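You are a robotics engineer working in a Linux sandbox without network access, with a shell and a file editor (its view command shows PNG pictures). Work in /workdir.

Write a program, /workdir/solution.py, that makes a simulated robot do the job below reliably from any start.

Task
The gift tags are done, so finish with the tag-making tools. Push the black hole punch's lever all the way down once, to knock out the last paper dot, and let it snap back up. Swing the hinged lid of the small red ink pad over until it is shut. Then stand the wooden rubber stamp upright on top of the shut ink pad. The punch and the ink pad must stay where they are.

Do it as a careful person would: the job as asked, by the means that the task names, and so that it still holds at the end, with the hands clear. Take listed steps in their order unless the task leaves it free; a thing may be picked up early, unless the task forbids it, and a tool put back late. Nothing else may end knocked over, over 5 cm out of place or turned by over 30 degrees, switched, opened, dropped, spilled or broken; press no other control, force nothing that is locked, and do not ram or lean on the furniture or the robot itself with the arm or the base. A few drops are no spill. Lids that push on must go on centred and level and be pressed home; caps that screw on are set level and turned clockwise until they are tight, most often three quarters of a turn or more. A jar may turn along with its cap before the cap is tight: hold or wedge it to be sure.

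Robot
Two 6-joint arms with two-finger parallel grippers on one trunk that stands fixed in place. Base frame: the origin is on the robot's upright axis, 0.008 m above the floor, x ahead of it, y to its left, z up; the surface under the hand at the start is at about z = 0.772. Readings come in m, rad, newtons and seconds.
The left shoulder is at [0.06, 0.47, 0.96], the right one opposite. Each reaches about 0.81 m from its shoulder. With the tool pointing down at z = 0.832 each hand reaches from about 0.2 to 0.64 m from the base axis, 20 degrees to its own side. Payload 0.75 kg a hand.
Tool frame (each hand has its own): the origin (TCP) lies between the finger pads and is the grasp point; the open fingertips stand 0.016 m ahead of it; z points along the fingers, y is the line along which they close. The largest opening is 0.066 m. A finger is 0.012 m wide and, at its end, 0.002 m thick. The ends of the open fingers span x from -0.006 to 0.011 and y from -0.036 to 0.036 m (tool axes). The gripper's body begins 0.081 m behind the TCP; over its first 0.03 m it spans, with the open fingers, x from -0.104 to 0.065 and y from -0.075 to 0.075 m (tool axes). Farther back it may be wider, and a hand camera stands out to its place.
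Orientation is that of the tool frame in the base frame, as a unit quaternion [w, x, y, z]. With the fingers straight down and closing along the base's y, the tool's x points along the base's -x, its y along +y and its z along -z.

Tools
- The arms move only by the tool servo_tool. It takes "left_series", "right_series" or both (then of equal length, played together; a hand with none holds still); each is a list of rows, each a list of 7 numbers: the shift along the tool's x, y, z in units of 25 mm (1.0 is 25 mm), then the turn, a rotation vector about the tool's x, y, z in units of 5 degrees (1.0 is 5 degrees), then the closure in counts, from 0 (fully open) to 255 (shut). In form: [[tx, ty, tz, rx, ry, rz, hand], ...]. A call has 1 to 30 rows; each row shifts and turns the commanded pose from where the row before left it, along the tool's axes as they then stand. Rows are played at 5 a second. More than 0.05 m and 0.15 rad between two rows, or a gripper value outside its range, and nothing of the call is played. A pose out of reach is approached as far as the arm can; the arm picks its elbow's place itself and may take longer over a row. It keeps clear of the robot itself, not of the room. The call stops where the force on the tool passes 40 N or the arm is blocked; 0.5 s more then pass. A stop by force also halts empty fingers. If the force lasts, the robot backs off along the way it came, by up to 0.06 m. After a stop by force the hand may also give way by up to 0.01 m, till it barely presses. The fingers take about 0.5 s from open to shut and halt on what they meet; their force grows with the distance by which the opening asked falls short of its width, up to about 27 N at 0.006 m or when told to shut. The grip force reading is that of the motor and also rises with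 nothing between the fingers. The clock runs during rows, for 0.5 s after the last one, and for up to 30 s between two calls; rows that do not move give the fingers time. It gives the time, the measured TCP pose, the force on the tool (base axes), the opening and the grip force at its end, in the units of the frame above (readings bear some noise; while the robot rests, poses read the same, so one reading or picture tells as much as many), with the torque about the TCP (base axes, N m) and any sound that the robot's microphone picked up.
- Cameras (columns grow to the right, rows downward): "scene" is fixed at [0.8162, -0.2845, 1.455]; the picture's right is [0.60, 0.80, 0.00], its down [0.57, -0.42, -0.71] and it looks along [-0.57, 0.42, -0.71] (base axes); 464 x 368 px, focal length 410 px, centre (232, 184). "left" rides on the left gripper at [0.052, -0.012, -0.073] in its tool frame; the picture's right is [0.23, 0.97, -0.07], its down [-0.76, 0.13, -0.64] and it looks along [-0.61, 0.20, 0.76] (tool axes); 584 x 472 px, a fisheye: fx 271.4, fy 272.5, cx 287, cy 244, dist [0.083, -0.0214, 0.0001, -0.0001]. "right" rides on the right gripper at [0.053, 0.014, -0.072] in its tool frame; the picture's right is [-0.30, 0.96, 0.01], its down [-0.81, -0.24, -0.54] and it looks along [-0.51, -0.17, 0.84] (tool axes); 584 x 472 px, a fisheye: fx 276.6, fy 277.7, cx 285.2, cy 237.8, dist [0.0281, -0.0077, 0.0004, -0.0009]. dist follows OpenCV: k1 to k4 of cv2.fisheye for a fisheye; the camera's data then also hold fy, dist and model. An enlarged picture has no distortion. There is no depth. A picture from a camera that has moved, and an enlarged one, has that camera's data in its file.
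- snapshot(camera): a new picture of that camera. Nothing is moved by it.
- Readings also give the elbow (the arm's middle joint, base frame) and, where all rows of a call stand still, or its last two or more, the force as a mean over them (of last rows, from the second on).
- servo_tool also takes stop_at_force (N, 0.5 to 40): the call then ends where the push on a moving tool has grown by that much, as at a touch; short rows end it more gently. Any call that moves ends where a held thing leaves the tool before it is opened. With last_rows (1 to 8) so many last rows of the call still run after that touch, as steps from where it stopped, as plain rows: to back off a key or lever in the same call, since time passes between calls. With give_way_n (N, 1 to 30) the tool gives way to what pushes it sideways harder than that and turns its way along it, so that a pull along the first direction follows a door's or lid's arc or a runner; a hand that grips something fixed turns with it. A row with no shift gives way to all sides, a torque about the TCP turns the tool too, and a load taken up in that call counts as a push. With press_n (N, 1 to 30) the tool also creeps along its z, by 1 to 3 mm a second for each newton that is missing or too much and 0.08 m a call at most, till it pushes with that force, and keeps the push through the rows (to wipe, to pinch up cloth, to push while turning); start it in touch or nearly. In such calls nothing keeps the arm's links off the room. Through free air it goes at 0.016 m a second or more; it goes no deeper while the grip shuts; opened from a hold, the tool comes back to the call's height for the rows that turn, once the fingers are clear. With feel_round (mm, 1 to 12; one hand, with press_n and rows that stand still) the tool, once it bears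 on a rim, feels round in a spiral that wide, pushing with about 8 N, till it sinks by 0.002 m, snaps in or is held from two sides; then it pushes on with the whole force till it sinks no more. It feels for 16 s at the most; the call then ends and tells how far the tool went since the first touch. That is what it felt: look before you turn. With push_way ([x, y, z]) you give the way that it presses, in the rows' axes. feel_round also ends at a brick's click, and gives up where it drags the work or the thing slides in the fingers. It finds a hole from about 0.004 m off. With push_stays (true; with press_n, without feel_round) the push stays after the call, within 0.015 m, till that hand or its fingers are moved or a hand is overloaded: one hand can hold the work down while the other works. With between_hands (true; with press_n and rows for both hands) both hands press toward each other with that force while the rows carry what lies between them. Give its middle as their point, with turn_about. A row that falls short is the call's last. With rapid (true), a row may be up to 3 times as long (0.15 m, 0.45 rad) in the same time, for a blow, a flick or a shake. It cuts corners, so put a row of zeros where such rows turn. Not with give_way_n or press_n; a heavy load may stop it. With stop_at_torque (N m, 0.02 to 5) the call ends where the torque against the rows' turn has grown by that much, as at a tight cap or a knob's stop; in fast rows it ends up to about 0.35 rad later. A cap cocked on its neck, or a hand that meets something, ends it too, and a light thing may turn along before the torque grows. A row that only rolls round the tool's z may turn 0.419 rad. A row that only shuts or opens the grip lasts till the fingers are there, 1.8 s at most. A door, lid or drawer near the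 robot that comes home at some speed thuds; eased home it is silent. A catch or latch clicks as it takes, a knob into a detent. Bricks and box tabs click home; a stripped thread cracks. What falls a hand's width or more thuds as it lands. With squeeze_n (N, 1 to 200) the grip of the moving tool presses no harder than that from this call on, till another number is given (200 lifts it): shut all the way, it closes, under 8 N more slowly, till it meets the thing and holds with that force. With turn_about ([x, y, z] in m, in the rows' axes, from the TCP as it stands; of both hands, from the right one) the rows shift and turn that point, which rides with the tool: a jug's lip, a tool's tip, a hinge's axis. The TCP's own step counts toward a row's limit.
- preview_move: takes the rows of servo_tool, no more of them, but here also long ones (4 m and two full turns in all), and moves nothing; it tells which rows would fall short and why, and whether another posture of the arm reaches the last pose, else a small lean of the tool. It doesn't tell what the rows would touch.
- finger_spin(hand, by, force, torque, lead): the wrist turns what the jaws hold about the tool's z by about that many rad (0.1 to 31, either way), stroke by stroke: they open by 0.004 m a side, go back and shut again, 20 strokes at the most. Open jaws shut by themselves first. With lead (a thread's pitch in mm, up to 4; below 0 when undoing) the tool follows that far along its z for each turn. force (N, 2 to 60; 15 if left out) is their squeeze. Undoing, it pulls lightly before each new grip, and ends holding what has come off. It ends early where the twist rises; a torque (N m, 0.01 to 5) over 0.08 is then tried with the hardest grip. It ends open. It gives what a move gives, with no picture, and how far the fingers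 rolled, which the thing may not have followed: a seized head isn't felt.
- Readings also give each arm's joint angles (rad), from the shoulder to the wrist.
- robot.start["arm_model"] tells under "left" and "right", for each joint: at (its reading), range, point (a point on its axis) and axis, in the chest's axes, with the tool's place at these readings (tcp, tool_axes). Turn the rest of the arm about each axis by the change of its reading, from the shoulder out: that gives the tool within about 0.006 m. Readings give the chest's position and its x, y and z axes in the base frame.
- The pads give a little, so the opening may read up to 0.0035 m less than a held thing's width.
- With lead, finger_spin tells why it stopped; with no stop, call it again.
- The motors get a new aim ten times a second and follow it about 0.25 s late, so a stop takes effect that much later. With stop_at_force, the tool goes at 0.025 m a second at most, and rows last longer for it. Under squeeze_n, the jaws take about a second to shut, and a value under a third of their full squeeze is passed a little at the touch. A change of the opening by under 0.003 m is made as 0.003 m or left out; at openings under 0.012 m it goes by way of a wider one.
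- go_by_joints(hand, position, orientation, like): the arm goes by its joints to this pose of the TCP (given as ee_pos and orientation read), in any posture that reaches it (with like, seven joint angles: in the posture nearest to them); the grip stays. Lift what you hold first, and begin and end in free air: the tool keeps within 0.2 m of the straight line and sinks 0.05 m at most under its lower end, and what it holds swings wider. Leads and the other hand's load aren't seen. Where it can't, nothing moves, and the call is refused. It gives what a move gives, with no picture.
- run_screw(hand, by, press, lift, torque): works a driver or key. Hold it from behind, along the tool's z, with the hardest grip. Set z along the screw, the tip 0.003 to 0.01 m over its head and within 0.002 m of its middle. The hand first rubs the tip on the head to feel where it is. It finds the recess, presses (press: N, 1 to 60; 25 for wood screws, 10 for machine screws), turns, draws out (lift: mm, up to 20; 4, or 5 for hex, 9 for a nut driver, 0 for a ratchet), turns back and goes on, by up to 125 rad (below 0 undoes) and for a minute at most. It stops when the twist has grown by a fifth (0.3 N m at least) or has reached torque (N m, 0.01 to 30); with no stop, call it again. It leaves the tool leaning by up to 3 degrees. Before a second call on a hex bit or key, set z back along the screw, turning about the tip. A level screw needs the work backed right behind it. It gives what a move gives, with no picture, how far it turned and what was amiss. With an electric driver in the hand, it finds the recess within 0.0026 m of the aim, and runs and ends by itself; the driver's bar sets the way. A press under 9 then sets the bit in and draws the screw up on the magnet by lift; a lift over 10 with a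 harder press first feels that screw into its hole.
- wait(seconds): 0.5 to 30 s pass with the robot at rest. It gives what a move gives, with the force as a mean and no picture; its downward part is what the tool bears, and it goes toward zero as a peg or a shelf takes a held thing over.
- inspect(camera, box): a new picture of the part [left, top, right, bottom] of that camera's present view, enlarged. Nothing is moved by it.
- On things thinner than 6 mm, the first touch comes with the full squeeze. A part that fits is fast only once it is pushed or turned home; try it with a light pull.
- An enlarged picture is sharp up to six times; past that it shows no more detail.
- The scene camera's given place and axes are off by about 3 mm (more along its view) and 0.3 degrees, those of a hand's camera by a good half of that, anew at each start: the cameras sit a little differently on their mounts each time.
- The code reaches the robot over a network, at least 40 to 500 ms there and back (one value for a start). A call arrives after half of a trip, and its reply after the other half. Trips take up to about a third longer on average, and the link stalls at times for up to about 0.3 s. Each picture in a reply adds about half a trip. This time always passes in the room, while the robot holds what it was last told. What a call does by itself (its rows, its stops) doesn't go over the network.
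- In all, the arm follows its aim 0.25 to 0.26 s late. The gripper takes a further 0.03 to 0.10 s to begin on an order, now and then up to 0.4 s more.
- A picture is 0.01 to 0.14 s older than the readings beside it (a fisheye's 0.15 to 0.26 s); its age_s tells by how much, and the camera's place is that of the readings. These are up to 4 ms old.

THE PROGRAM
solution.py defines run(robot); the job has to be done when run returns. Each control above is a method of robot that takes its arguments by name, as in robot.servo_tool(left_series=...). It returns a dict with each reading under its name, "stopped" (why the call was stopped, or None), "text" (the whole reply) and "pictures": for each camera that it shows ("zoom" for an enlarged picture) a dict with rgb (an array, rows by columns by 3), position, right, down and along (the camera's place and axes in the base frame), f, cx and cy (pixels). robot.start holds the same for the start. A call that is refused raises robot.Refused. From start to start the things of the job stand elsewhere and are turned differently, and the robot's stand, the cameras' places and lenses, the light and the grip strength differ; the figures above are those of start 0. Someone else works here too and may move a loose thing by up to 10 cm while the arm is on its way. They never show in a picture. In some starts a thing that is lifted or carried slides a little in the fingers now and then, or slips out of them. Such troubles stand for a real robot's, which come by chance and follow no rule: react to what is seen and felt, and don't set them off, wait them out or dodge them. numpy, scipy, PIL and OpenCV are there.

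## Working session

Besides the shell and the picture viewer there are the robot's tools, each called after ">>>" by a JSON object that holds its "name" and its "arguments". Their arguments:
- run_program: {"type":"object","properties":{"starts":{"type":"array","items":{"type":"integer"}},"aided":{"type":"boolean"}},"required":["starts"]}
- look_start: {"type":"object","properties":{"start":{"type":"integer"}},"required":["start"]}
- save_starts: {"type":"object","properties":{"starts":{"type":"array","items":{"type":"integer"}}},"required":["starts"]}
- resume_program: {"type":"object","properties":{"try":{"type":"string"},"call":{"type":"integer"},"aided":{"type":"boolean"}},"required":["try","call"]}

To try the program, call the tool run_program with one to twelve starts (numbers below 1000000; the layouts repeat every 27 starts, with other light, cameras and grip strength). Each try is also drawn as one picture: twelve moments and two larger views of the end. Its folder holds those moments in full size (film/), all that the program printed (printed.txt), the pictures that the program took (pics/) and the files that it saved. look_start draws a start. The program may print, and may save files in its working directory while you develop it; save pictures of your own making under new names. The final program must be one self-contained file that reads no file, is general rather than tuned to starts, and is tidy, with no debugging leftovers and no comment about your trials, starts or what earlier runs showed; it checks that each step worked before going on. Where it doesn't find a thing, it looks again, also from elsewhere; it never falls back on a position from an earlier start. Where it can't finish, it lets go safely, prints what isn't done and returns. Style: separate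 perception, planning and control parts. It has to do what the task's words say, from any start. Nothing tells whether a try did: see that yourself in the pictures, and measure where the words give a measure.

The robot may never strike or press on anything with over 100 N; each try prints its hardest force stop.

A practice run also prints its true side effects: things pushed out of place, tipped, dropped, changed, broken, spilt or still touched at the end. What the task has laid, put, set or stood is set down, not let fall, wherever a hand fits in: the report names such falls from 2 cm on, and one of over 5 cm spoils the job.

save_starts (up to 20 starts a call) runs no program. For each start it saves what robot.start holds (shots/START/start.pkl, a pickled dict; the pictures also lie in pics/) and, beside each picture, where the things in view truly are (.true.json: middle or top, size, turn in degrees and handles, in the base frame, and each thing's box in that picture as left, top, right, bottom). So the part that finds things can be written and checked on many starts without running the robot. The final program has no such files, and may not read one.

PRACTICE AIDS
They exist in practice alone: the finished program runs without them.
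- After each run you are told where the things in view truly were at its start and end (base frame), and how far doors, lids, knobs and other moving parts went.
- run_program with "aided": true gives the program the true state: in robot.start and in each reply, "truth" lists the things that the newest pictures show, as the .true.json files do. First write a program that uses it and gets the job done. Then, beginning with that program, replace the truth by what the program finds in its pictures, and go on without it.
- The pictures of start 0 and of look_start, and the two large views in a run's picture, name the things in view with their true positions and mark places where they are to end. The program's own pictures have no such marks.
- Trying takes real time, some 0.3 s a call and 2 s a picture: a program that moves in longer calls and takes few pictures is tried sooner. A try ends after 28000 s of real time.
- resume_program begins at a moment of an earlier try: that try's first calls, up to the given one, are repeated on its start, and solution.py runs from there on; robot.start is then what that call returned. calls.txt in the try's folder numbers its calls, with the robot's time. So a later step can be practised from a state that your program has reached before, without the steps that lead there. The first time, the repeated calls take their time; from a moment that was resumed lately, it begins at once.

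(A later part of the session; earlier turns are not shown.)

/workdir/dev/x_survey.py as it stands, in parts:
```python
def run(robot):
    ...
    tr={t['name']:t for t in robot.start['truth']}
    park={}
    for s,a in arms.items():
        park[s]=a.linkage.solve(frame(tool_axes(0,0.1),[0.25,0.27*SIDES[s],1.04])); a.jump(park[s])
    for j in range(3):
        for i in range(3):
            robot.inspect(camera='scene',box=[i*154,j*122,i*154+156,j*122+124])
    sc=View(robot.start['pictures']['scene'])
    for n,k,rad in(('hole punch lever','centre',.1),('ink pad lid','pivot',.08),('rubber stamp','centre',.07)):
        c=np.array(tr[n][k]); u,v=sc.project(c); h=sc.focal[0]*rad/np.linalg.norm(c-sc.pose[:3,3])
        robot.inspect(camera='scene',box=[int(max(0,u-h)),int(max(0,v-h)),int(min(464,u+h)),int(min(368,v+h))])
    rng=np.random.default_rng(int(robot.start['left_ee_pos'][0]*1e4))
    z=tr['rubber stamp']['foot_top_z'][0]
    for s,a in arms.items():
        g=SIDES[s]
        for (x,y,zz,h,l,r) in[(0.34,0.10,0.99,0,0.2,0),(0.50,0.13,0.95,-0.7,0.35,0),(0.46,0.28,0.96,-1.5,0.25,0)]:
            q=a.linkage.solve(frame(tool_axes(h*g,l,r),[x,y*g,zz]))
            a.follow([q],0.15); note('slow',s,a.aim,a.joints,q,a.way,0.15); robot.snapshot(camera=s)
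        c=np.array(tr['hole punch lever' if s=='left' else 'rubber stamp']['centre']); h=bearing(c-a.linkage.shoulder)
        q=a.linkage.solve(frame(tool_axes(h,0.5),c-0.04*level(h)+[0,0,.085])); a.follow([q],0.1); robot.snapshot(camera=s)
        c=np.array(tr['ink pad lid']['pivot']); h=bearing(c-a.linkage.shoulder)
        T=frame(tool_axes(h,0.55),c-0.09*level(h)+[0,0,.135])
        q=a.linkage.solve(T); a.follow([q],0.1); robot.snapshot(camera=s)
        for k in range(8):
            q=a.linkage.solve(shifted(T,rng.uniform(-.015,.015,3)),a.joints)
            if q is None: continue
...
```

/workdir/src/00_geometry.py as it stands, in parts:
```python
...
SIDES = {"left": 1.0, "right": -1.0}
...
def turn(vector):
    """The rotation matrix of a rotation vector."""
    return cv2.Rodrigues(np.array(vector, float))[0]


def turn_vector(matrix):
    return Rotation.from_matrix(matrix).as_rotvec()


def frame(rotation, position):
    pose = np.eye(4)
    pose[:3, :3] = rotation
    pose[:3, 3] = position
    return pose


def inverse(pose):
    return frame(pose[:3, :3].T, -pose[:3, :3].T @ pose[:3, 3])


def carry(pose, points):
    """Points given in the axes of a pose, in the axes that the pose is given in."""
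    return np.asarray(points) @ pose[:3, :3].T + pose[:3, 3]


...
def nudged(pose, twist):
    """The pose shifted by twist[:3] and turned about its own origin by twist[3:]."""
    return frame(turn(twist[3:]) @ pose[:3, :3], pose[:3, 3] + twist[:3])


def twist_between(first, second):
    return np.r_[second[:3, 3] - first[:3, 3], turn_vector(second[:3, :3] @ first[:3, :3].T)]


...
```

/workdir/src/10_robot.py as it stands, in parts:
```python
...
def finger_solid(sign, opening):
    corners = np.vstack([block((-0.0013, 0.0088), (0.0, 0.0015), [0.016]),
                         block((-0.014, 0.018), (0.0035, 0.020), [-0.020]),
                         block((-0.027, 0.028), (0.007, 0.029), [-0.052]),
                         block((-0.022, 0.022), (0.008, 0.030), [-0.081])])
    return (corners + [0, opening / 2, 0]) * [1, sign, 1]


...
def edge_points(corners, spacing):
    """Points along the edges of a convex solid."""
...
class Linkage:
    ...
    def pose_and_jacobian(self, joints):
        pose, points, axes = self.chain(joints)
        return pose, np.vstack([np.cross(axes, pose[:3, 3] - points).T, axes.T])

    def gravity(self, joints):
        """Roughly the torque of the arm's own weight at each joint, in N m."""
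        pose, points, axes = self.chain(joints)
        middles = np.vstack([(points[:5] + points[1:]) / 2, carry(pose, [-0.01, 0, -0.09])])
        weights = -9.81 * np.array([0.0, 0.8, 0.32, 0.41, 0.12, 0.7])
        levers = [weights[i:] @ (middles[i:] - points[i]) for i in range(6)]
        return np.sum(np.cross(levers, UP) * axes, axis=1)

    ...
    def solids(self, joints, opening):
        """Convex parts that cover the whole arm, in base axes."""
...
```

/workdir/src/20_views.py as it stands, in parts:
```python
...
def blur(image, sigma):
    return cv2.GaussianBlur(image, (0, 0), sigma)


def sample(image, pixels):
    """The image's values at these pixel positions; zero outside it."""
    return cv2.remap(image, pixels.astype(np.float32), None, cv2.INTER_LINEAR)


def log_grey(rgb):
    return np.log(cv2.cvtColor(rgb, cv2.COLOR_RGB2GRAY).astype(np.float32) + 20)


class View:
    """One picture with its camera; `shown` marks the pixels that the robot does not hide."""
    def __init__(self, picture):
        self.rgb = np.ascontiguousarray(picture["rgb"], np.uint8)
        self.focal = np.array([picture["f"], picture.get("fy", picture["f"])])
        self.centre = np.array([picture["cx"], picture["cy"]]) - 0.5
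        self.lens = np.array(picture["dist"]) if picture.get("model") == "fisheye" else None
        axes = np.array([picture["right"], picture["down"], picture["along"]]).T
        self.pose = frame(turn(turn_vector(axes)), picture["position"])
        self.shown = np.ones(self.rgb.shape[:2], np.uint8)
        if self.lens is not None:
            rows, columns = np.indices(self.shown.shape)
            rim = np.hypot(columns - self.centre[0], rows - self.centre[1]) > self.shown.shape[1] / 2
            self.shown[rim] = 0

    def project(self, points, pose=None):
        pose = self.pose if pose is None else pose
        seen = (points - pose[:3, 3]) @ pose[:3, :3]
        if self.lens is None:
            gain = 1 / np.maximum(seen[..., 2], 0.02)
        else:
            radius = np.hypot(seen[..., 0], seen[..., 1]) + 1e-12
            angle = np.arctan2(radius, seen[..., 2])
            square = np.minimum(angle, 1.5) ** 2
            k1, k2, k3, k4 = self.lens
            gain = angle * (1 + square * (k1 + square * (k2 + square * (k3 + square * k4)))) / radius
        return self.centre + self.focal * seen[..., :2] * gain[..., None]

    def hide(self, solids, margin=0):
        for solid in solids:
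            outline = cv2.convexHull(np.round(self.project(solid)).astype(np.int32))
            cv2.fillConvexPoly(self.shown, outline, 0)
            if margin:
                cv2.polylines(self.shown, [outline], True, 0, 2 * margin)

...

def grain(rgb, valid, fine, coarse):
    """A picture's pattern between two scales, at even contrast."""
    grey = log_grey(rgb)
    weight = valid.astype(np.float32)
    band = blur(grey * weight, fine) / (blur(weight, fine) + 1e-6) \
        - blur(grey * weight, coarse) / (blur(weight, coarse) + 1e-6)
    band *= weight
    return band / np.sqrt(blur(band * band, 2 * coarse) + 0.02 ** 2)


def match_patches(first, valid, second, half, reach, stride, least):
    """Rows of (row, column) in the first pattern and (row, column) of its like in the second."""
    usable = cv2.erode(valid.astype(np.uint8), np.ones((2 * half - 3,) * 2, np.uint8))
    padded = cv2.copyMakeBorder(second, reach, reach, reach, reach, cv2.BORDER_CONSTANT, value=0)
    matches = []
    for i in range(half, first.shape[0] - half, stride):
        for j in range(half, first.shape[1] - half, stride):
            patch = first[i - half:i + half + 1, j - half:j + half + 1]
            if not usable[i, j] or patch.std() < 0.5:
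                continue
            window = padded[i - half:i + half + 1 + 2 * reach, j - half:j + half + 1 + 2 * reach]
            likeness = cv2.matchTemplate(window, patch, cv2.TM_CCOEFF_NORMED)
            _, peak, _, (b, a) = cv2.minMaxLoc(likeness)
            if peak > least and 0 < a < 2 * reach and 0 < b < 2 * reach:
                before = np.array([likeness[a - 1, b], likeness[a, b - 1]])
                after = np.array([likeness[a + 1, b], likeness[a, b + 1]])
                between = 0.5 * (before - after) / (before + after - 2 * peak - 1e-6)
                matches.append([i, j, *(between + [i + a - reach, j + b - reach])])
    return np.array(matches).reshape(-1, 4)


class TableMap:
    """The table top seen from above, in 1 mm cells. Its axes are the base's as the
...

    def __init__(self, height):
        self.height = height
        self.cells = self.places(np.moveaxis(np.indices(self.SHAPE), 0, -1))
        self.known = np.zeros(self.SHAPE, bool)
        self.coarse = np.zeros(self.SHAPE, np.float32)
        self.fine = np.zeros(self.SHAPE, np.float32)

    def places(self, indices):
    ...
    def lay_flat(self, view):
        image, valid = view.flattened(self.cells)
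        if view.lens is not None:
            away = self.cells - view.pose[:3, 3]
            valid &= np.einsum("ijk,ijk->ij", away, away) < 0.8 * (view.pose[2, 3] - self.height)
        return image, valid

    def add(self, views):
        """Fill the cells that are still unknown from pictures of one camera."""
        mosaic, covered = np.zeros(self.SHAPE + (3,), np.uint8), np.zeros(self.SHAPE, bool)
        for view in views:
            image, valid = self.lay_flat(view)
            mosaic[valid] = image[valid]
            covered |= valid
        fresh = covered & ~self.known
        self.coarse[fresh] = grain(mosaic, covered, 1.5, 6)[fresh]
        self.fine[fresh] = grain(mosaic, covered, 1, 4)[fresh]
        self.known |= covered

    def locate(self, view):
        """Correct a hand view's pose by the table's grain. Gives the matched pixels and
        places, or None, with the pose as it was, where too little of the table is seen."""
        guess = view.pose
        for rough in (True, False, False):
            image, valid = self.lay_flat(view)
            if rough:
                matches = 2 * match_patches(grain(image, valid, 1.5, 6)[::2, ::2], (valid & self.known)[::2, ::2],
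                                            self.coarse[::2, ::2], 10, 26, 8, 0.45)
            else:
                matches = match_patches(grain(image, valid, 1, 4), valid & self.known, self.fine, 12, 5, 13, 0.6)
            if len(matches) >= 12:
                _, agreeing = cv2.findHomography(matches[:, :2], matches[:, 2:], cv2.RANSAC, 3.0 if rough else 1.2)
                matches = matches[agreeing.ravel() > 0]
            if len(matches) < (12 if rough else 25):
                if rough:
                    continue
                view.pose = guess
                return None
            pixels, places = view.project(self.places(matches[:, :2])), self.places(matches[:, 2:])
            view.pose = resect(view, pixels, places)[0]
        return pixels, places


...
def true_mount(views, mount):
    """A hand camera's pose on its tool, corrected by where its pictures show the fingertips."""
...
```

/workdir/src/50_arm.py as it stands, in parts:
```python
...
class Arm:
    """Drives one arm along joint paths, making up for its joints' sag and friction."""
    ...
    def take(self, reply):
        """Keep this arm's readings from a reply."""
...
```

```bash
cd /workdir; cat > src/22_calib.py <<'E'
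def level_scene_camera(scene, height, sightings):
    """The small turn of the scene camera about the table's middle that makes the table
    flat and level for all hand views. Sightings are (view, pixels, places)."""
    middle = frame(np.eye(3), [0.45, 0.0, height])

    def correction(tilt):
        return middle @ frame(turn([*tilt, 0.0]), 0.0) @ inverse(middle)

    def misfit(values):
        change = correction(values[:2])
        eye = carry(change, scene.pose[:3, 3])
        parts = [values[:2] / 0.005]
        for (view, pixels, places), twist in zip(sightings, values[2:].reshape(-1, 6)):
            rays = carry(change, places) - eye
            on_table = eye + rays * ((height - eye[2]) / rays[:, 2:])
            parts.append((view.project(on_table, nudged(view.pose, twist)) - pixels).ravel() / 0.3)
        return np.concatenate(parts)

    fit = least_squares(misfit, np.zeros(2 + 6 * len(sightings)), loss="soft_l1", x_scale=0.01, max_nfev=15)
    return correction(fit.x[:2])


class Calibration:
    """A running estimate of how the hands' true poses differ from the read ones.

    Both arms share the map's shift, turn and scale against the base. Each has its own
    joint offsets, joint bending, a slow drift, and what is left of its camera's mount error.
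    """

    MIDDLE = np.array([0.45, 0.0, 0.78])
    SHARED = [0.005] * 3 + [0.002, 0.002, 0.006] + [0.02]
    OFFSETS = [0.01, 0.01, 0.01, 0.03, 0.03, 0.05]
    BENDING = [0.001, 0.001, 0.002, 0.008, 0.008, 0.001]
    DRIFT = [0.0003] * 3 + [0.001] * 3
    MOUNT = [0.0004] * 3 + [0.003] * 3
    NOISE = [0.0003] * 3 + [0.0015] * 3

    def __init__(self, eye):
        self.eye = eye
        spread = np.array(self.SHARED + 2 * (self.OFFSETS + self.BENDING + self.DRIFT + self.MOUNT))
        self.state, self.covariance = np.zeros(len(spread)), np.diag(spread ** 2)

    @property
    def scale(self):
        """How much too large the map is."""
        return 1 + self.state[6]

    @staticmethod
    def first_column(linkage):
        return 7 if linkage.sign > 0 else 31

    def effects(self, linkage, joints):
        """The read tool pose, and how each unknown moves the true one away from it."""
        pose, jacobian = linkage.pose_and_jacobian(joints)
        effect = np.zeros((6, len(self.state)))
        effect[:, :6] = np.eye(6)
        effect[:3, 3:6] = np.cross(np.eye(3), pose[:3, 3] - self.MIDDLE).T
        effect[:3, 6] = pose[:3, 3] - self.eye
        first = self.first_column(linkage)
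        effect[:, first:first + 18] = np.hstack([jacobian, jacobian * linkage.gravity(joints), np.eye(6)])
        return pose, effect

    def true_pose(self, linkage, joints):
        pose, effect = self.effects(linkage, joints)
        return nudged(pose, effect @ self.state)

    def learn(self, linkage, joints, seen_pose):
        """Take in a tool pose that the hand's camera has measured, unless it is far-fetched."""
        pose, effect = self.effects(linkage, joints)
        drift = self.first_column(linkage) + 12 + np.arange(6)
        effect[:, drift + 6] = np.kron(np.eye(2), pose[:3, :3])
        self.covariance[drift, drift] += np.square(self.DRIFT)
        surprise = twist_between(pose, seen_pose) - effect @ self.state
        weight = np.linalg.inv(effect @ self.covariance @ effect.T + np.diag(np.square(self.NOISE)))
        if surprise @ weight @ surprise > 400:
            return False
        gain = self.covariance @ effect.T @ weight
        self.state = self.state + gain @ surprise
        self.covariance = self.covariance - gain @ effect @ self.covariance
        return True


E
cat > dev/lib.py <<'E'
import glob,pickle,sys,time,json
for f in sorted(glob.glob('/workdir/src/*.py')): exec(compile(open(f).read(),f,'exec'))
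np.set_printoptions(precision=2,suppress=True,linewidth=190)
def load(run): return pickle.load(open(f'/workdir/runs/{run}/log.pkl','rb'))
class FakeRobot:
    def __init__(s,start): s.start=start
def truth(st):
    T={}
    for c in ['scene','left','right']:
        for t in json.load(open(f'/workdir/shots/{st}/pics/000_{c}.true.json'))['things']: T[t['name']]=t
    return T
def tile(ims,cols,size=None,out='/workdir/v/a.png'):
    ims=[cv2.resize(i,size or ims[0].shape[1::-1],interpolation=cv2.INTER_AREA) for i in ims]
    ims=[i if i.ndim==3 else np.dstack([i]*3) for i in ims]
    while len(ims)%cols: ims.append(ims[0]*0)
    cv2.imwrite(out,np.vstack([np.hstack(ims[i:i+cols]) for i in range(0,len(ims),cols)])[:,:,::-1])
E
cat > dev/an8.py <<'E'
exec(open('/workdir/dev/lib.py').read())
out={};rows=[]
for st in [1,2,3,8,12,15,24,28]:
    L=load(f'006_start{st}'); start=L[0][2]; arms={s:Arm(FakeRobot(start),s) for s in SIDES}
    tiles=[];hv=[];err=[]
    for n,k,r in L[1:]:
        if n=='note':
            if len(k)>7:
                _,s,aim,q,goal,way,pace,q0,g=k; lk=arms[s].linkage
                err.append((lk.pose(q)-lk.pose(goal))[:3,3]*1e3); rows.append((aim-q,q-q0,g,np.full(6,st+SIDES[s]*.1)))
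            continue
        if 'left_ee_pos' in r:
            for a in arms.values(): a.take(r)
            if r['stopped'] or 'reach' in r['text']: print('!!',r['text'][:200])
        if n=='inspect':
            v=View(r['pictures']['zoom']); tiles.append(v)
            for a in arms.values(): v.hide(a.linkage.solids(a.joints,a.opening))
        if n=='snapshot':
            a=arms[k['camera']]; v=View(r['pictures'][a.side]); hv.append((a,v,a.joints,a.read_pose))
    t0=time.time();mounts={};ms=[]
    for a in arms.values():
        own=[h for h in hv if h[0] is a]; m0=inverse(own[0][3])@own[0][1].pose
        mounts[a]=true_mount([h[1] for h in own[:3]],m0); ms.append((mounts[a]-m0)[:3,3]*1e3); ms.append((true_mount([h[1] for h in own[3:]],m0)-mounts[a])[:3,3]*1e3)
        for _,v,q,T in own:
            v.pose=T@mounts[a]; v.hide([carry(T,edge_points(finger_solid(s,.066),.01)) for s in(1,-1)],3)
    tm=TableMap(0.78); tm.add(tiles[:9]); sg=[]
    sv=hv[0:3]+hv[5:8]
    for a,v,q,T in sv:
        m=tm.locate(v)
        if m: sg.append((v,*m))
    ch=level_scene_camera(tiles[0],0.78,sg)
    for t in tiles: t.pose=ch@t.pose
    eye=tiles[0].pose[:3,3]; zs=[];z=.78
    for it in range(2):
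        tm=TableMap(z); tm.add(tiles[:9]); cal=Calibration(eye);pe=[]
        for a,v,q,T in (sv if it==0 else sv+hv[3:5]+hv[8:]):
            if not any(v is s[1] for s in sv): v.pose=cal.true_pose(a.linkage,q)@mounts[a]
            if tm.locate(v):
                S=v.pose@inverse(mounts[a]); pe.append(np.linalg.norm((S-cal.true_pose(a.linkage,q))[:3,3])*1e3)
                if not cal.learn(a.linkage,q,S): print('rejected')
            else: print('no fix')
        zs.append(eye[2]+(z-eye[2])/cal.scale)
        if it==0: z=zs[0]
    T=truth(st); zt=T['rubber stamp']['foot_top_z'][0]
    print(st,round(time.time()-t0,1),[len(s[1]) for s in sg],'tilt',np.degrees(turn_vector(ch[:3,:3]))[:2],'dz',(np.array(zs)-zt)*1e3,'pred',np.array(pe[6:]),'\n   mounts',*ms)
    out[st]=(z,tiles,[h[1] for h in hv])
pickle.dump(out,open('/workdir/dev/views.pkl','wb'))
R=np.array(rows)
for j in range(6):
    for sgn in(1,-1):
        m=R[:,1,j]*sgn>0.004; e=R[m,0,j]*1e3; g=R[m,2,j]; ids=R[m,3,j]
        within=np.concatenate([e[ids==i]-e[ids==i].mean() for i in set(ids)])
        print(j,sgn,m.sum(),'mean %.1f std %.1f within %.1f  g %.2f'%(e.mean(),e.std(),within.std(),g.mean()),np.polyfit(g,e,1) if 0<j<5 else '')
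print(np.array(err))
E
python3 dev/an8.py
```

```text
1 9.9 [613, 431, 451, 718, 390, 420] tilt [ 0.05 -0.34] dz [2.82 1.27] pred [1.21 0.72 1.05 0.05] 
   mounts [-2.1  -0.75  1.95] [0.15 0.   0.15] [ 0.68 -0.22  0.08] [ 0.07  0.07 -0.23]
2 10.8 [672, 472, 424, 882, 476, 557] tilt [ 0.17 -0.13] dz [0.98 1.28] pred [0.4  0.96 1.   2.78] 
   mounts [ 1.43  0.53 -1.65] [0.   0.   0.08] [ 0.07 -0.38  1.27] [0.07 0.   0.  ]
3 7.9 [376, 164, 126, 738, 305, 463] tilt [-0.01 -0.08] dz [2.9  2.59] pred [0.43 0.81 0.46 0.57] 
   mounts [-2.25  0.6   2.7 ] [-0.07  0.    0.15] [ 0.9   1.28 -2.02] [0.   0.   0.23]
8 7.4 [394, 115, 138, 583, 207, 368] tilt [0.11 0.01] dz [3.3  4.53] pred [0.99 0.64 0.75 0.54] 
   mounts [ 0.52 -1.42 -1.2 ] [-0.07  0.07  0.15] [ 1.2   0.83 -1.88] [0.   0.08 0.15]
12 9.9 [656, 342, 391, 642, 278, 436] tilt [ 0.11 -0.12] dz [3.01 1.73] pred [1.12 1.   1.29 0.4 ] 
   mounts [-0.6   0.3  -0.83] [0.15 0.   0.  ] [0.15 1.35 0.6 ] [-0.07  0.08  0.3 ]
15 7.2 [375, 149, 74, 607, 254, 453] tilt [-0.12 -0.09] dz [-7.79 -7.65] pred [0.19 0.48 0.93 1.  ] 
   mounts [ 2.1   1.05 -1.35] [0.07 0.   0.15] [0.   0.15 0.08] [-0.07 -0.08  0.6 ]
24 7.2 [552, 151, 201, 511, 94, 331] tilt [ 0.15 -0.09] dz [-5.9  -4.47] pred [0.78 0.97 0.9  0.56] 
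   mounts [ 2.77  1.05 -0.83] [-0.07  0.    0.38] [1.05 0.68 0.83] [ 0.   -0.08 -0.15]
28 8.9 [654, 449, 464, 410, 364, 257] tilt [ 0.15 -0.17] dz [-1.07 -1.43] pred [0.62 0.29 1.35 0.44] 
   mounts [1.65 1.05 1.2 ] [0.07 0.   0.  ] [ 2.85  2.03 -3.9 ] [ 0.    0.08 -0.15]
0 1 58 mean 3.1 std 1.9 within 1.6  g 0.00 
0 -1 60 mean -2.5 std 2.1 within 1.7  g 0.00 
1 1 58 mean -2.7 std 2.3 within 1.7  g 6.49 [-1.06  4.15]
1 -1 61 mean -40.6 std 5.5 within 1.9  g 6.38 [-4.82 -9.82]
2 1 59 mean 1.1 std 3.8 within 3.3  g 3.82 [-3.21 13.34]
2 -1 63 mean -13.5 std 4.5 within 3.8  g 3.84 [-10.46  26.75]
3 1 64 mean 0.7 std 5.3 within 4.2  g -0.00 [52.6   0.96]
3 -1 60 mean -1.9 std 6.0 within 5.2  g 0.01 [104.76  -2.72]
4 1 65 mean -0.3 std 4.5 within 3.6  g 0.48 [ 940.99 -455.4 ]
4 -1 56 mean -6.9 std 4.7 within 3.5  g 0.48 [1104.73 -541.28]
5 1 61 mean 2.9 std 7.1 within 6.1  g 0.00 
5 -1 64 mean -0.6 std 6.6 within 5.1  g 0.00 
[[ 0.03 -0.15 -0.06]
 [ 0.3   0.76  1.02]
 [-0.38  0.11  0.79]
 [ 0.79  0.84 -0.27]
 [-0.02 -0.17  0.22]
 [-0.64  0.98 -1.06]
 [-0.48  0.89 -0.45]
 [ 0.08  1.83 -0.38]
 [-1.45 -0.99 -1.42]
 [ 0.09 -0.85 -0.82]
 [-0.29 -1.54  0.38]
 [-0.16  0.87  1.78]
 [-0.75 -0.36 -0.65]
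 [-0.37 -0.13 -0.67]
 [-1.25 -0.37  0.52]
 [-0.3   0.03  0.14]]
```

```bash
cd /workdir; cat > dev/ev.py <<'E'
def tint(view):
    logs=np.log(blur(view.rgb.astype(np.float32),0.6)+12)
    t=np.dstack([logs[...,0]-logs[...,1],logs[...,0]-logs[...,2]])
    return t-np.median(t[view.shown>0],axis=0)
def red(view):
    t=tint(view)
    return np.clip((np.minimum(t[...,0],t[...,1]+0.1)-0.42)/0.1,-1,1)
def wood(view):
    t=tint(view); g=blur(log_grey(view.rgb),0.6); g=g-np.median(g[view.shown>0])
    return np.clip(np.minimum((t[...,1]+0.08*np.clip(g,-1,1)-0.27)/0.08,(0.5-t[...,0])/0.1),-1,1)
def plain(view):
    g=log_grey(view.rgb); a=blur(g,0.8)
    band=np.abs(a-cv2.medianBlur(a,5)); band=np.abs(a-blur(g,1.8))
    e=blur(band,1.5)
    ref=np.percentile(e[view.shown>0],65)
    return np.clip(np.log(0.42*ref/(e+1e-6))/0.4,-1,1)
E
cat > dev/an9.py <<'E'
exec(open('/workdir/dev/lib.py').read());exec(open('/workdir/dev/ev.py').read())
D=pickle.load(open('/workdir/dev/views.pkl','rb'));ims=[]
for st,k in [(1,0),(8,5),(3,4),(12,-3),(8,-1),(24,3)]:
    z,tiles,hv=D[st]; v=hv[k] if k>=0 else tiles[k-1]
    ims+=[v.rgb,((np.dstack([red(v),wood(v),plain(v)])*v.shown[...,None]+1)*127).astype(np.uint8)]
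tile(ims,4,(464,370))
E
python3 dev/an9.py
```

```text
(no output)
```

View /workdir/v/a.png

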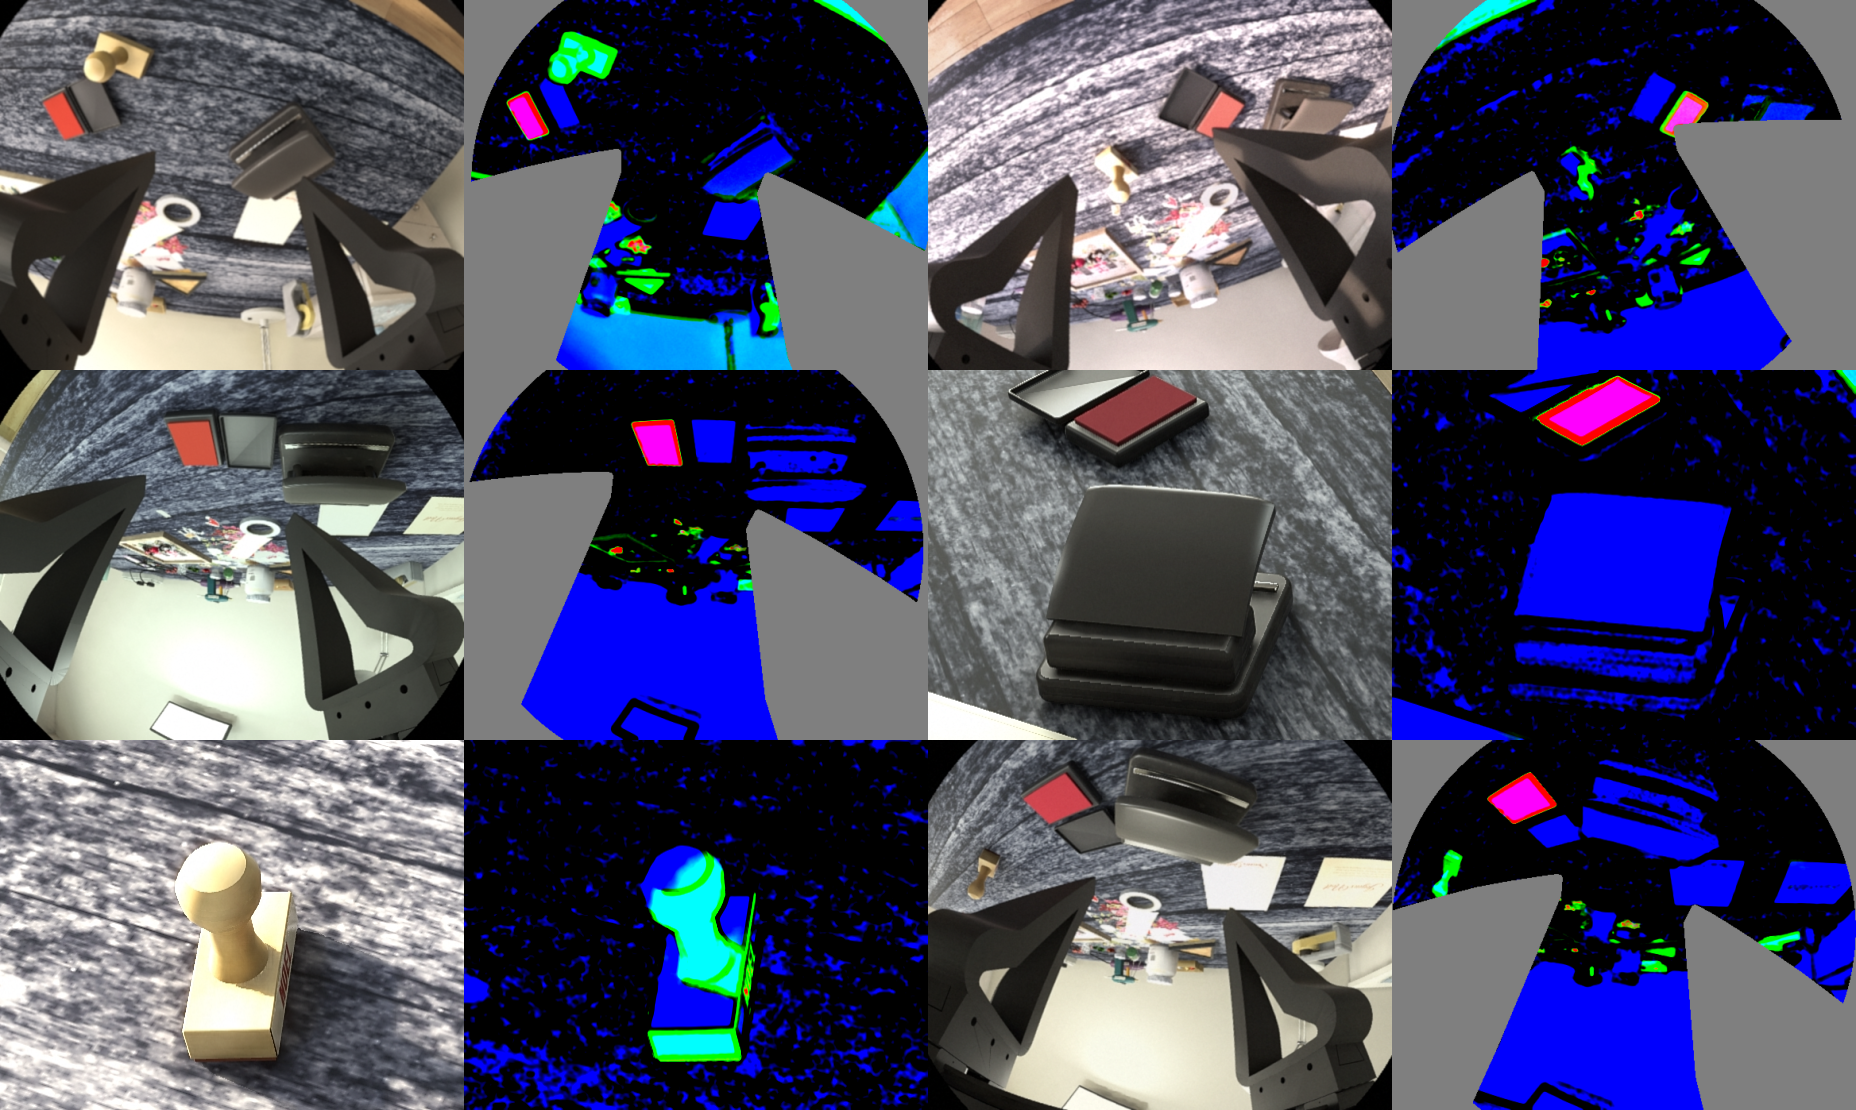

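```bash
cd /workdir; python3 - <<'E'
s=open('src/20_views.py').read()
a=s.index('    def add(self, views):'); b=s.index('    def locate(self, view):')
s=s[:a]+'''    def pattern(self, views):
        """The grain that pictures of one camera show on the table, and where they show any."""
        mosaic, seen = np.zeros(self.SHAPE + (3,), np.uint8), np.zeros(self.SHAPE, bool)
        for view in views:
            image, valid = self.lay_flat(view)
            mosaic[valid] = image[valid]
            seen |= valid
        return grain(mosaic, seen), seen

    def merge(self, layers):
        """Keep the grain on which patterns from different places agree: the bare table's."""
        support = np.zeros((len(layers),) + self.SHAPE, np.float32)
        for i, j in itertools.combinations(range(len(layers)), 2):
            support[[i, j]] += np.maximum(agreement(layers[i], layers[j], 4) - 0.55, 0)
        total = support.sum(axis=0)
        self.known = cv2.morphologyEx((total > 0).astype(np.uint8), cv2.MORPH_OPEN, np.ones((7, 7))) > 0
        self.grain = (support * layers).sum(axis=0) / (total + 1e-6) * self.known

    def cover(self, view):
        """For each pixel: -1 where it shows bare table, 1 where something hides the table."""
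        pattern, seen = self.pattern([view])
        foreign = np.clip((0.38 - agreement(pattern, self.grain, 2.5)) / 0.15, -1, 1)
        foreign = np.where(self.known, foreign, 0.3) * seen
        indices = (view.on_plane(view.pixels(), self.height)[..., :2] - self.CORNER) / self.CELL
        return sample(foreign.astype(np.float32), np.clip(indices[..., ::-1], -9, 9999))

'''+s[b:]
a=s.index('def grain('); b=s.index('def match_patches')
s=s[:a]+'''def grain(rgb, valid):
    """A picture's fine pattern, at even contrast."""
    weight = valid.astype(np.float32)
    grey = log_grey(rgb) * weight
    fine, coarse = (blur(grey, sigma) / (blur(weight, sigma) + 1e-6) for sigma in (1, 3))
    band = (fine - coarse) * weight
    return band / np.sqrt(blur(band * band, 4) + 0.015 ** 2)


def agreement(first, second, sigma):
    """Near 1 where two patterns are locally alike, near 0 where they differ or are blank."""
    return 2 * blur(first * second, sigma) / (blur(first ** 2 + second ** 2, sigma) + 0.2)


'''+s[b:]
s=s.replace('''        self.coarse = np.zeros(self.SHAPE, np.float32)
        self.fine = np.zeros(self.SHAPE, np.float32)
''','').replace('''        self.known = np.zeros(self.SHAPE, bool)
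''','''        self.grain, self.known = self.pattern(scene_views)
''').replace('def __init__(self, height):','def __init__(self, height, scene_views):')
s=s.replace('''            image, valid = self.lay_flat(view)
            if rough:
                matches = 2 * match_patches(grain(image, valid, 1.5, 6)[::2, ::2], (valid & self.known)[::2, ::2],
                                            self.coarse[::2, ::2], 10, 26, 8, 0.45)
            else:
                matches = match_patches(grain(image, valid, 1, 4), valid & self.known, self.fine, 12, 5, 13, 0.6)
''','''            pattern, seen = self.pattern([view])
            seen &= self.known
            if rough:
                matches = 2 * match_patches(cv2.pyrDown(pattern), seen[::2, ::2], cv2.pyrDown(self.grain),
                                            half=10, reach=26, stride=8, least=0.42)
            else:
                matches = match_patches(pattern, seen, self.grain, half=12, reach=5, stride=13, least=0.55)
''').replace('patch.std() < 0.5','patch.std() < 0.4')
s=s.replace('''    def hide(self''','''    def pixels(self):
        return np.moveaxis(np.indices(self.shown.shape)[::-1], 0, -1)

    def on_plane(self, pixels, height):
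        """Where the rays of these pixels meet a level plane; far away if they do not."""
        flat = (pixels - self.centre) / self.focal
        ahead = np.ones(flat.shape[:-1])
        if self.lens is not None:
            angles = np.linspace(0, 1.5, 200)
            radius = np.linalg.norm(flat, axis=-1) + 1e-9
            ahead = radius / np.tan(np.interp(radius, self.bent(angles), angles))
        rays = np.concatenate([flat, ahead[..., None]], axis=-1) @ self.pose[:3, :3].T
        return self.pose[:3, 3] + rays * ((height - self.pose[2, 3]) / np.minimum(rays[..., 2:], -1e-3))

    def hide(self''').replace('''            angle = np.arctan2(radius, seen[..., 2])
            square = np.minimum(angle, 1.5) ** 2
            k1, k2, k3, k4 = self.lens
            gain = angle * (1 + square * (k1 + square * (k2 + square * (k3 + square * k4)))) / radius
''','''            gain = self.bent(np.arctan2(radius, seen[..., 2])) / radius
''').replace('''    def project(self''','''    def bent(self, angle):
        """The fisheye's picture radius, in focal lengths, of a ray at this angle from its axis."""
        square = np.minimum(angle, 1.5) ** 2
        k1, k2, k3, k4 = self.lens
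        return angle * (1 + square * (k1 + square * (k2 + square * (k3 + square * k4))))

    def project(self''').replace('''            rows, columns = np.indices(self.shown.shape)
            rim = np.hypot(columns - self.centre[0], rows - self.centre[1]) > self.shown.shape[1] / 2
            self.shown[rim] = 0
''','''            self.shown[np.linalg.norm(self.pixels() - self.centre, axis=-1) > self.shown.shape[1] / 2] = 0
''')
open('src/20_views.py','w').write(s)
E
cat > dev/ev.py <<'E'
def tint(view,cover):
    logs=np.log(blur(view.rgb.astype(np.float32),0.6)+12)
    t=logs[...,:1]-logs[...,1:]; g=logs[...,1]
    bare=cover<-0.5
    if bare.sum()<500: bare=view.shown>0
    order=np.argsort(g[bare]); gs=[np.median(c) for c in np.array_split(g[bare][order],10)]; ts=np.array([np.median(c,axis=0) for c in np.array_split(t[bare][order],10)])
    return [t[...,k]-np.interp(g,gs,ts[:,k]) for k in(0,1)]+[g-gs[5]]
def cues(view,tm):
    c=tm.cover(view); rg,rb,g=tint(view,c)
    red=np.clip((np.minimum(rg,rb+0.1)-0.42)/0.1,-1,1)
    thr=np.interp(view.rgb[...,0],[60,170,245],[0.28,0.2,0.07])
    wood=np.clip(np.minimum((rb/thr-1)/0.3,(0.55-rg)/0.1),-1,1)
    return red,wood,c
E
cat > dev/an9.py <<'E'
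exec(open('/workdir/dev/lib.py').read());exec(open('/workdir/dev/ev.py').read())
D=pickle.load(open('/workdir/dev/views.pkl','rb'));ims=[]
for st,ks in [(1,[0,8]),(8,[5,-1]),(12,[-3,3]),(24,[2,-2])]:
    z,tiles,hv=D[st]
    tm=TableMap(z,tiles[:9]); tm.merge([tm.grain]+[tm.pattern([v])[0] for v in hv[0:3]+hv[5:8]])
    ims.append(np.clip(tm.grain*50+128,0,255).astype(np.uint8)*tm.known)
    for k in ks:
        v=hv[k] if k>=0 else tiles[k-1]
        ims+=[v.rgb,((np.dstack(cues(v,tm))*v.shown[...,None]+1)*127).astype(np.uint8)]
tile(ims,5,(380,300))
E
python3 dev/an9.py
```

```text
(no output)
```

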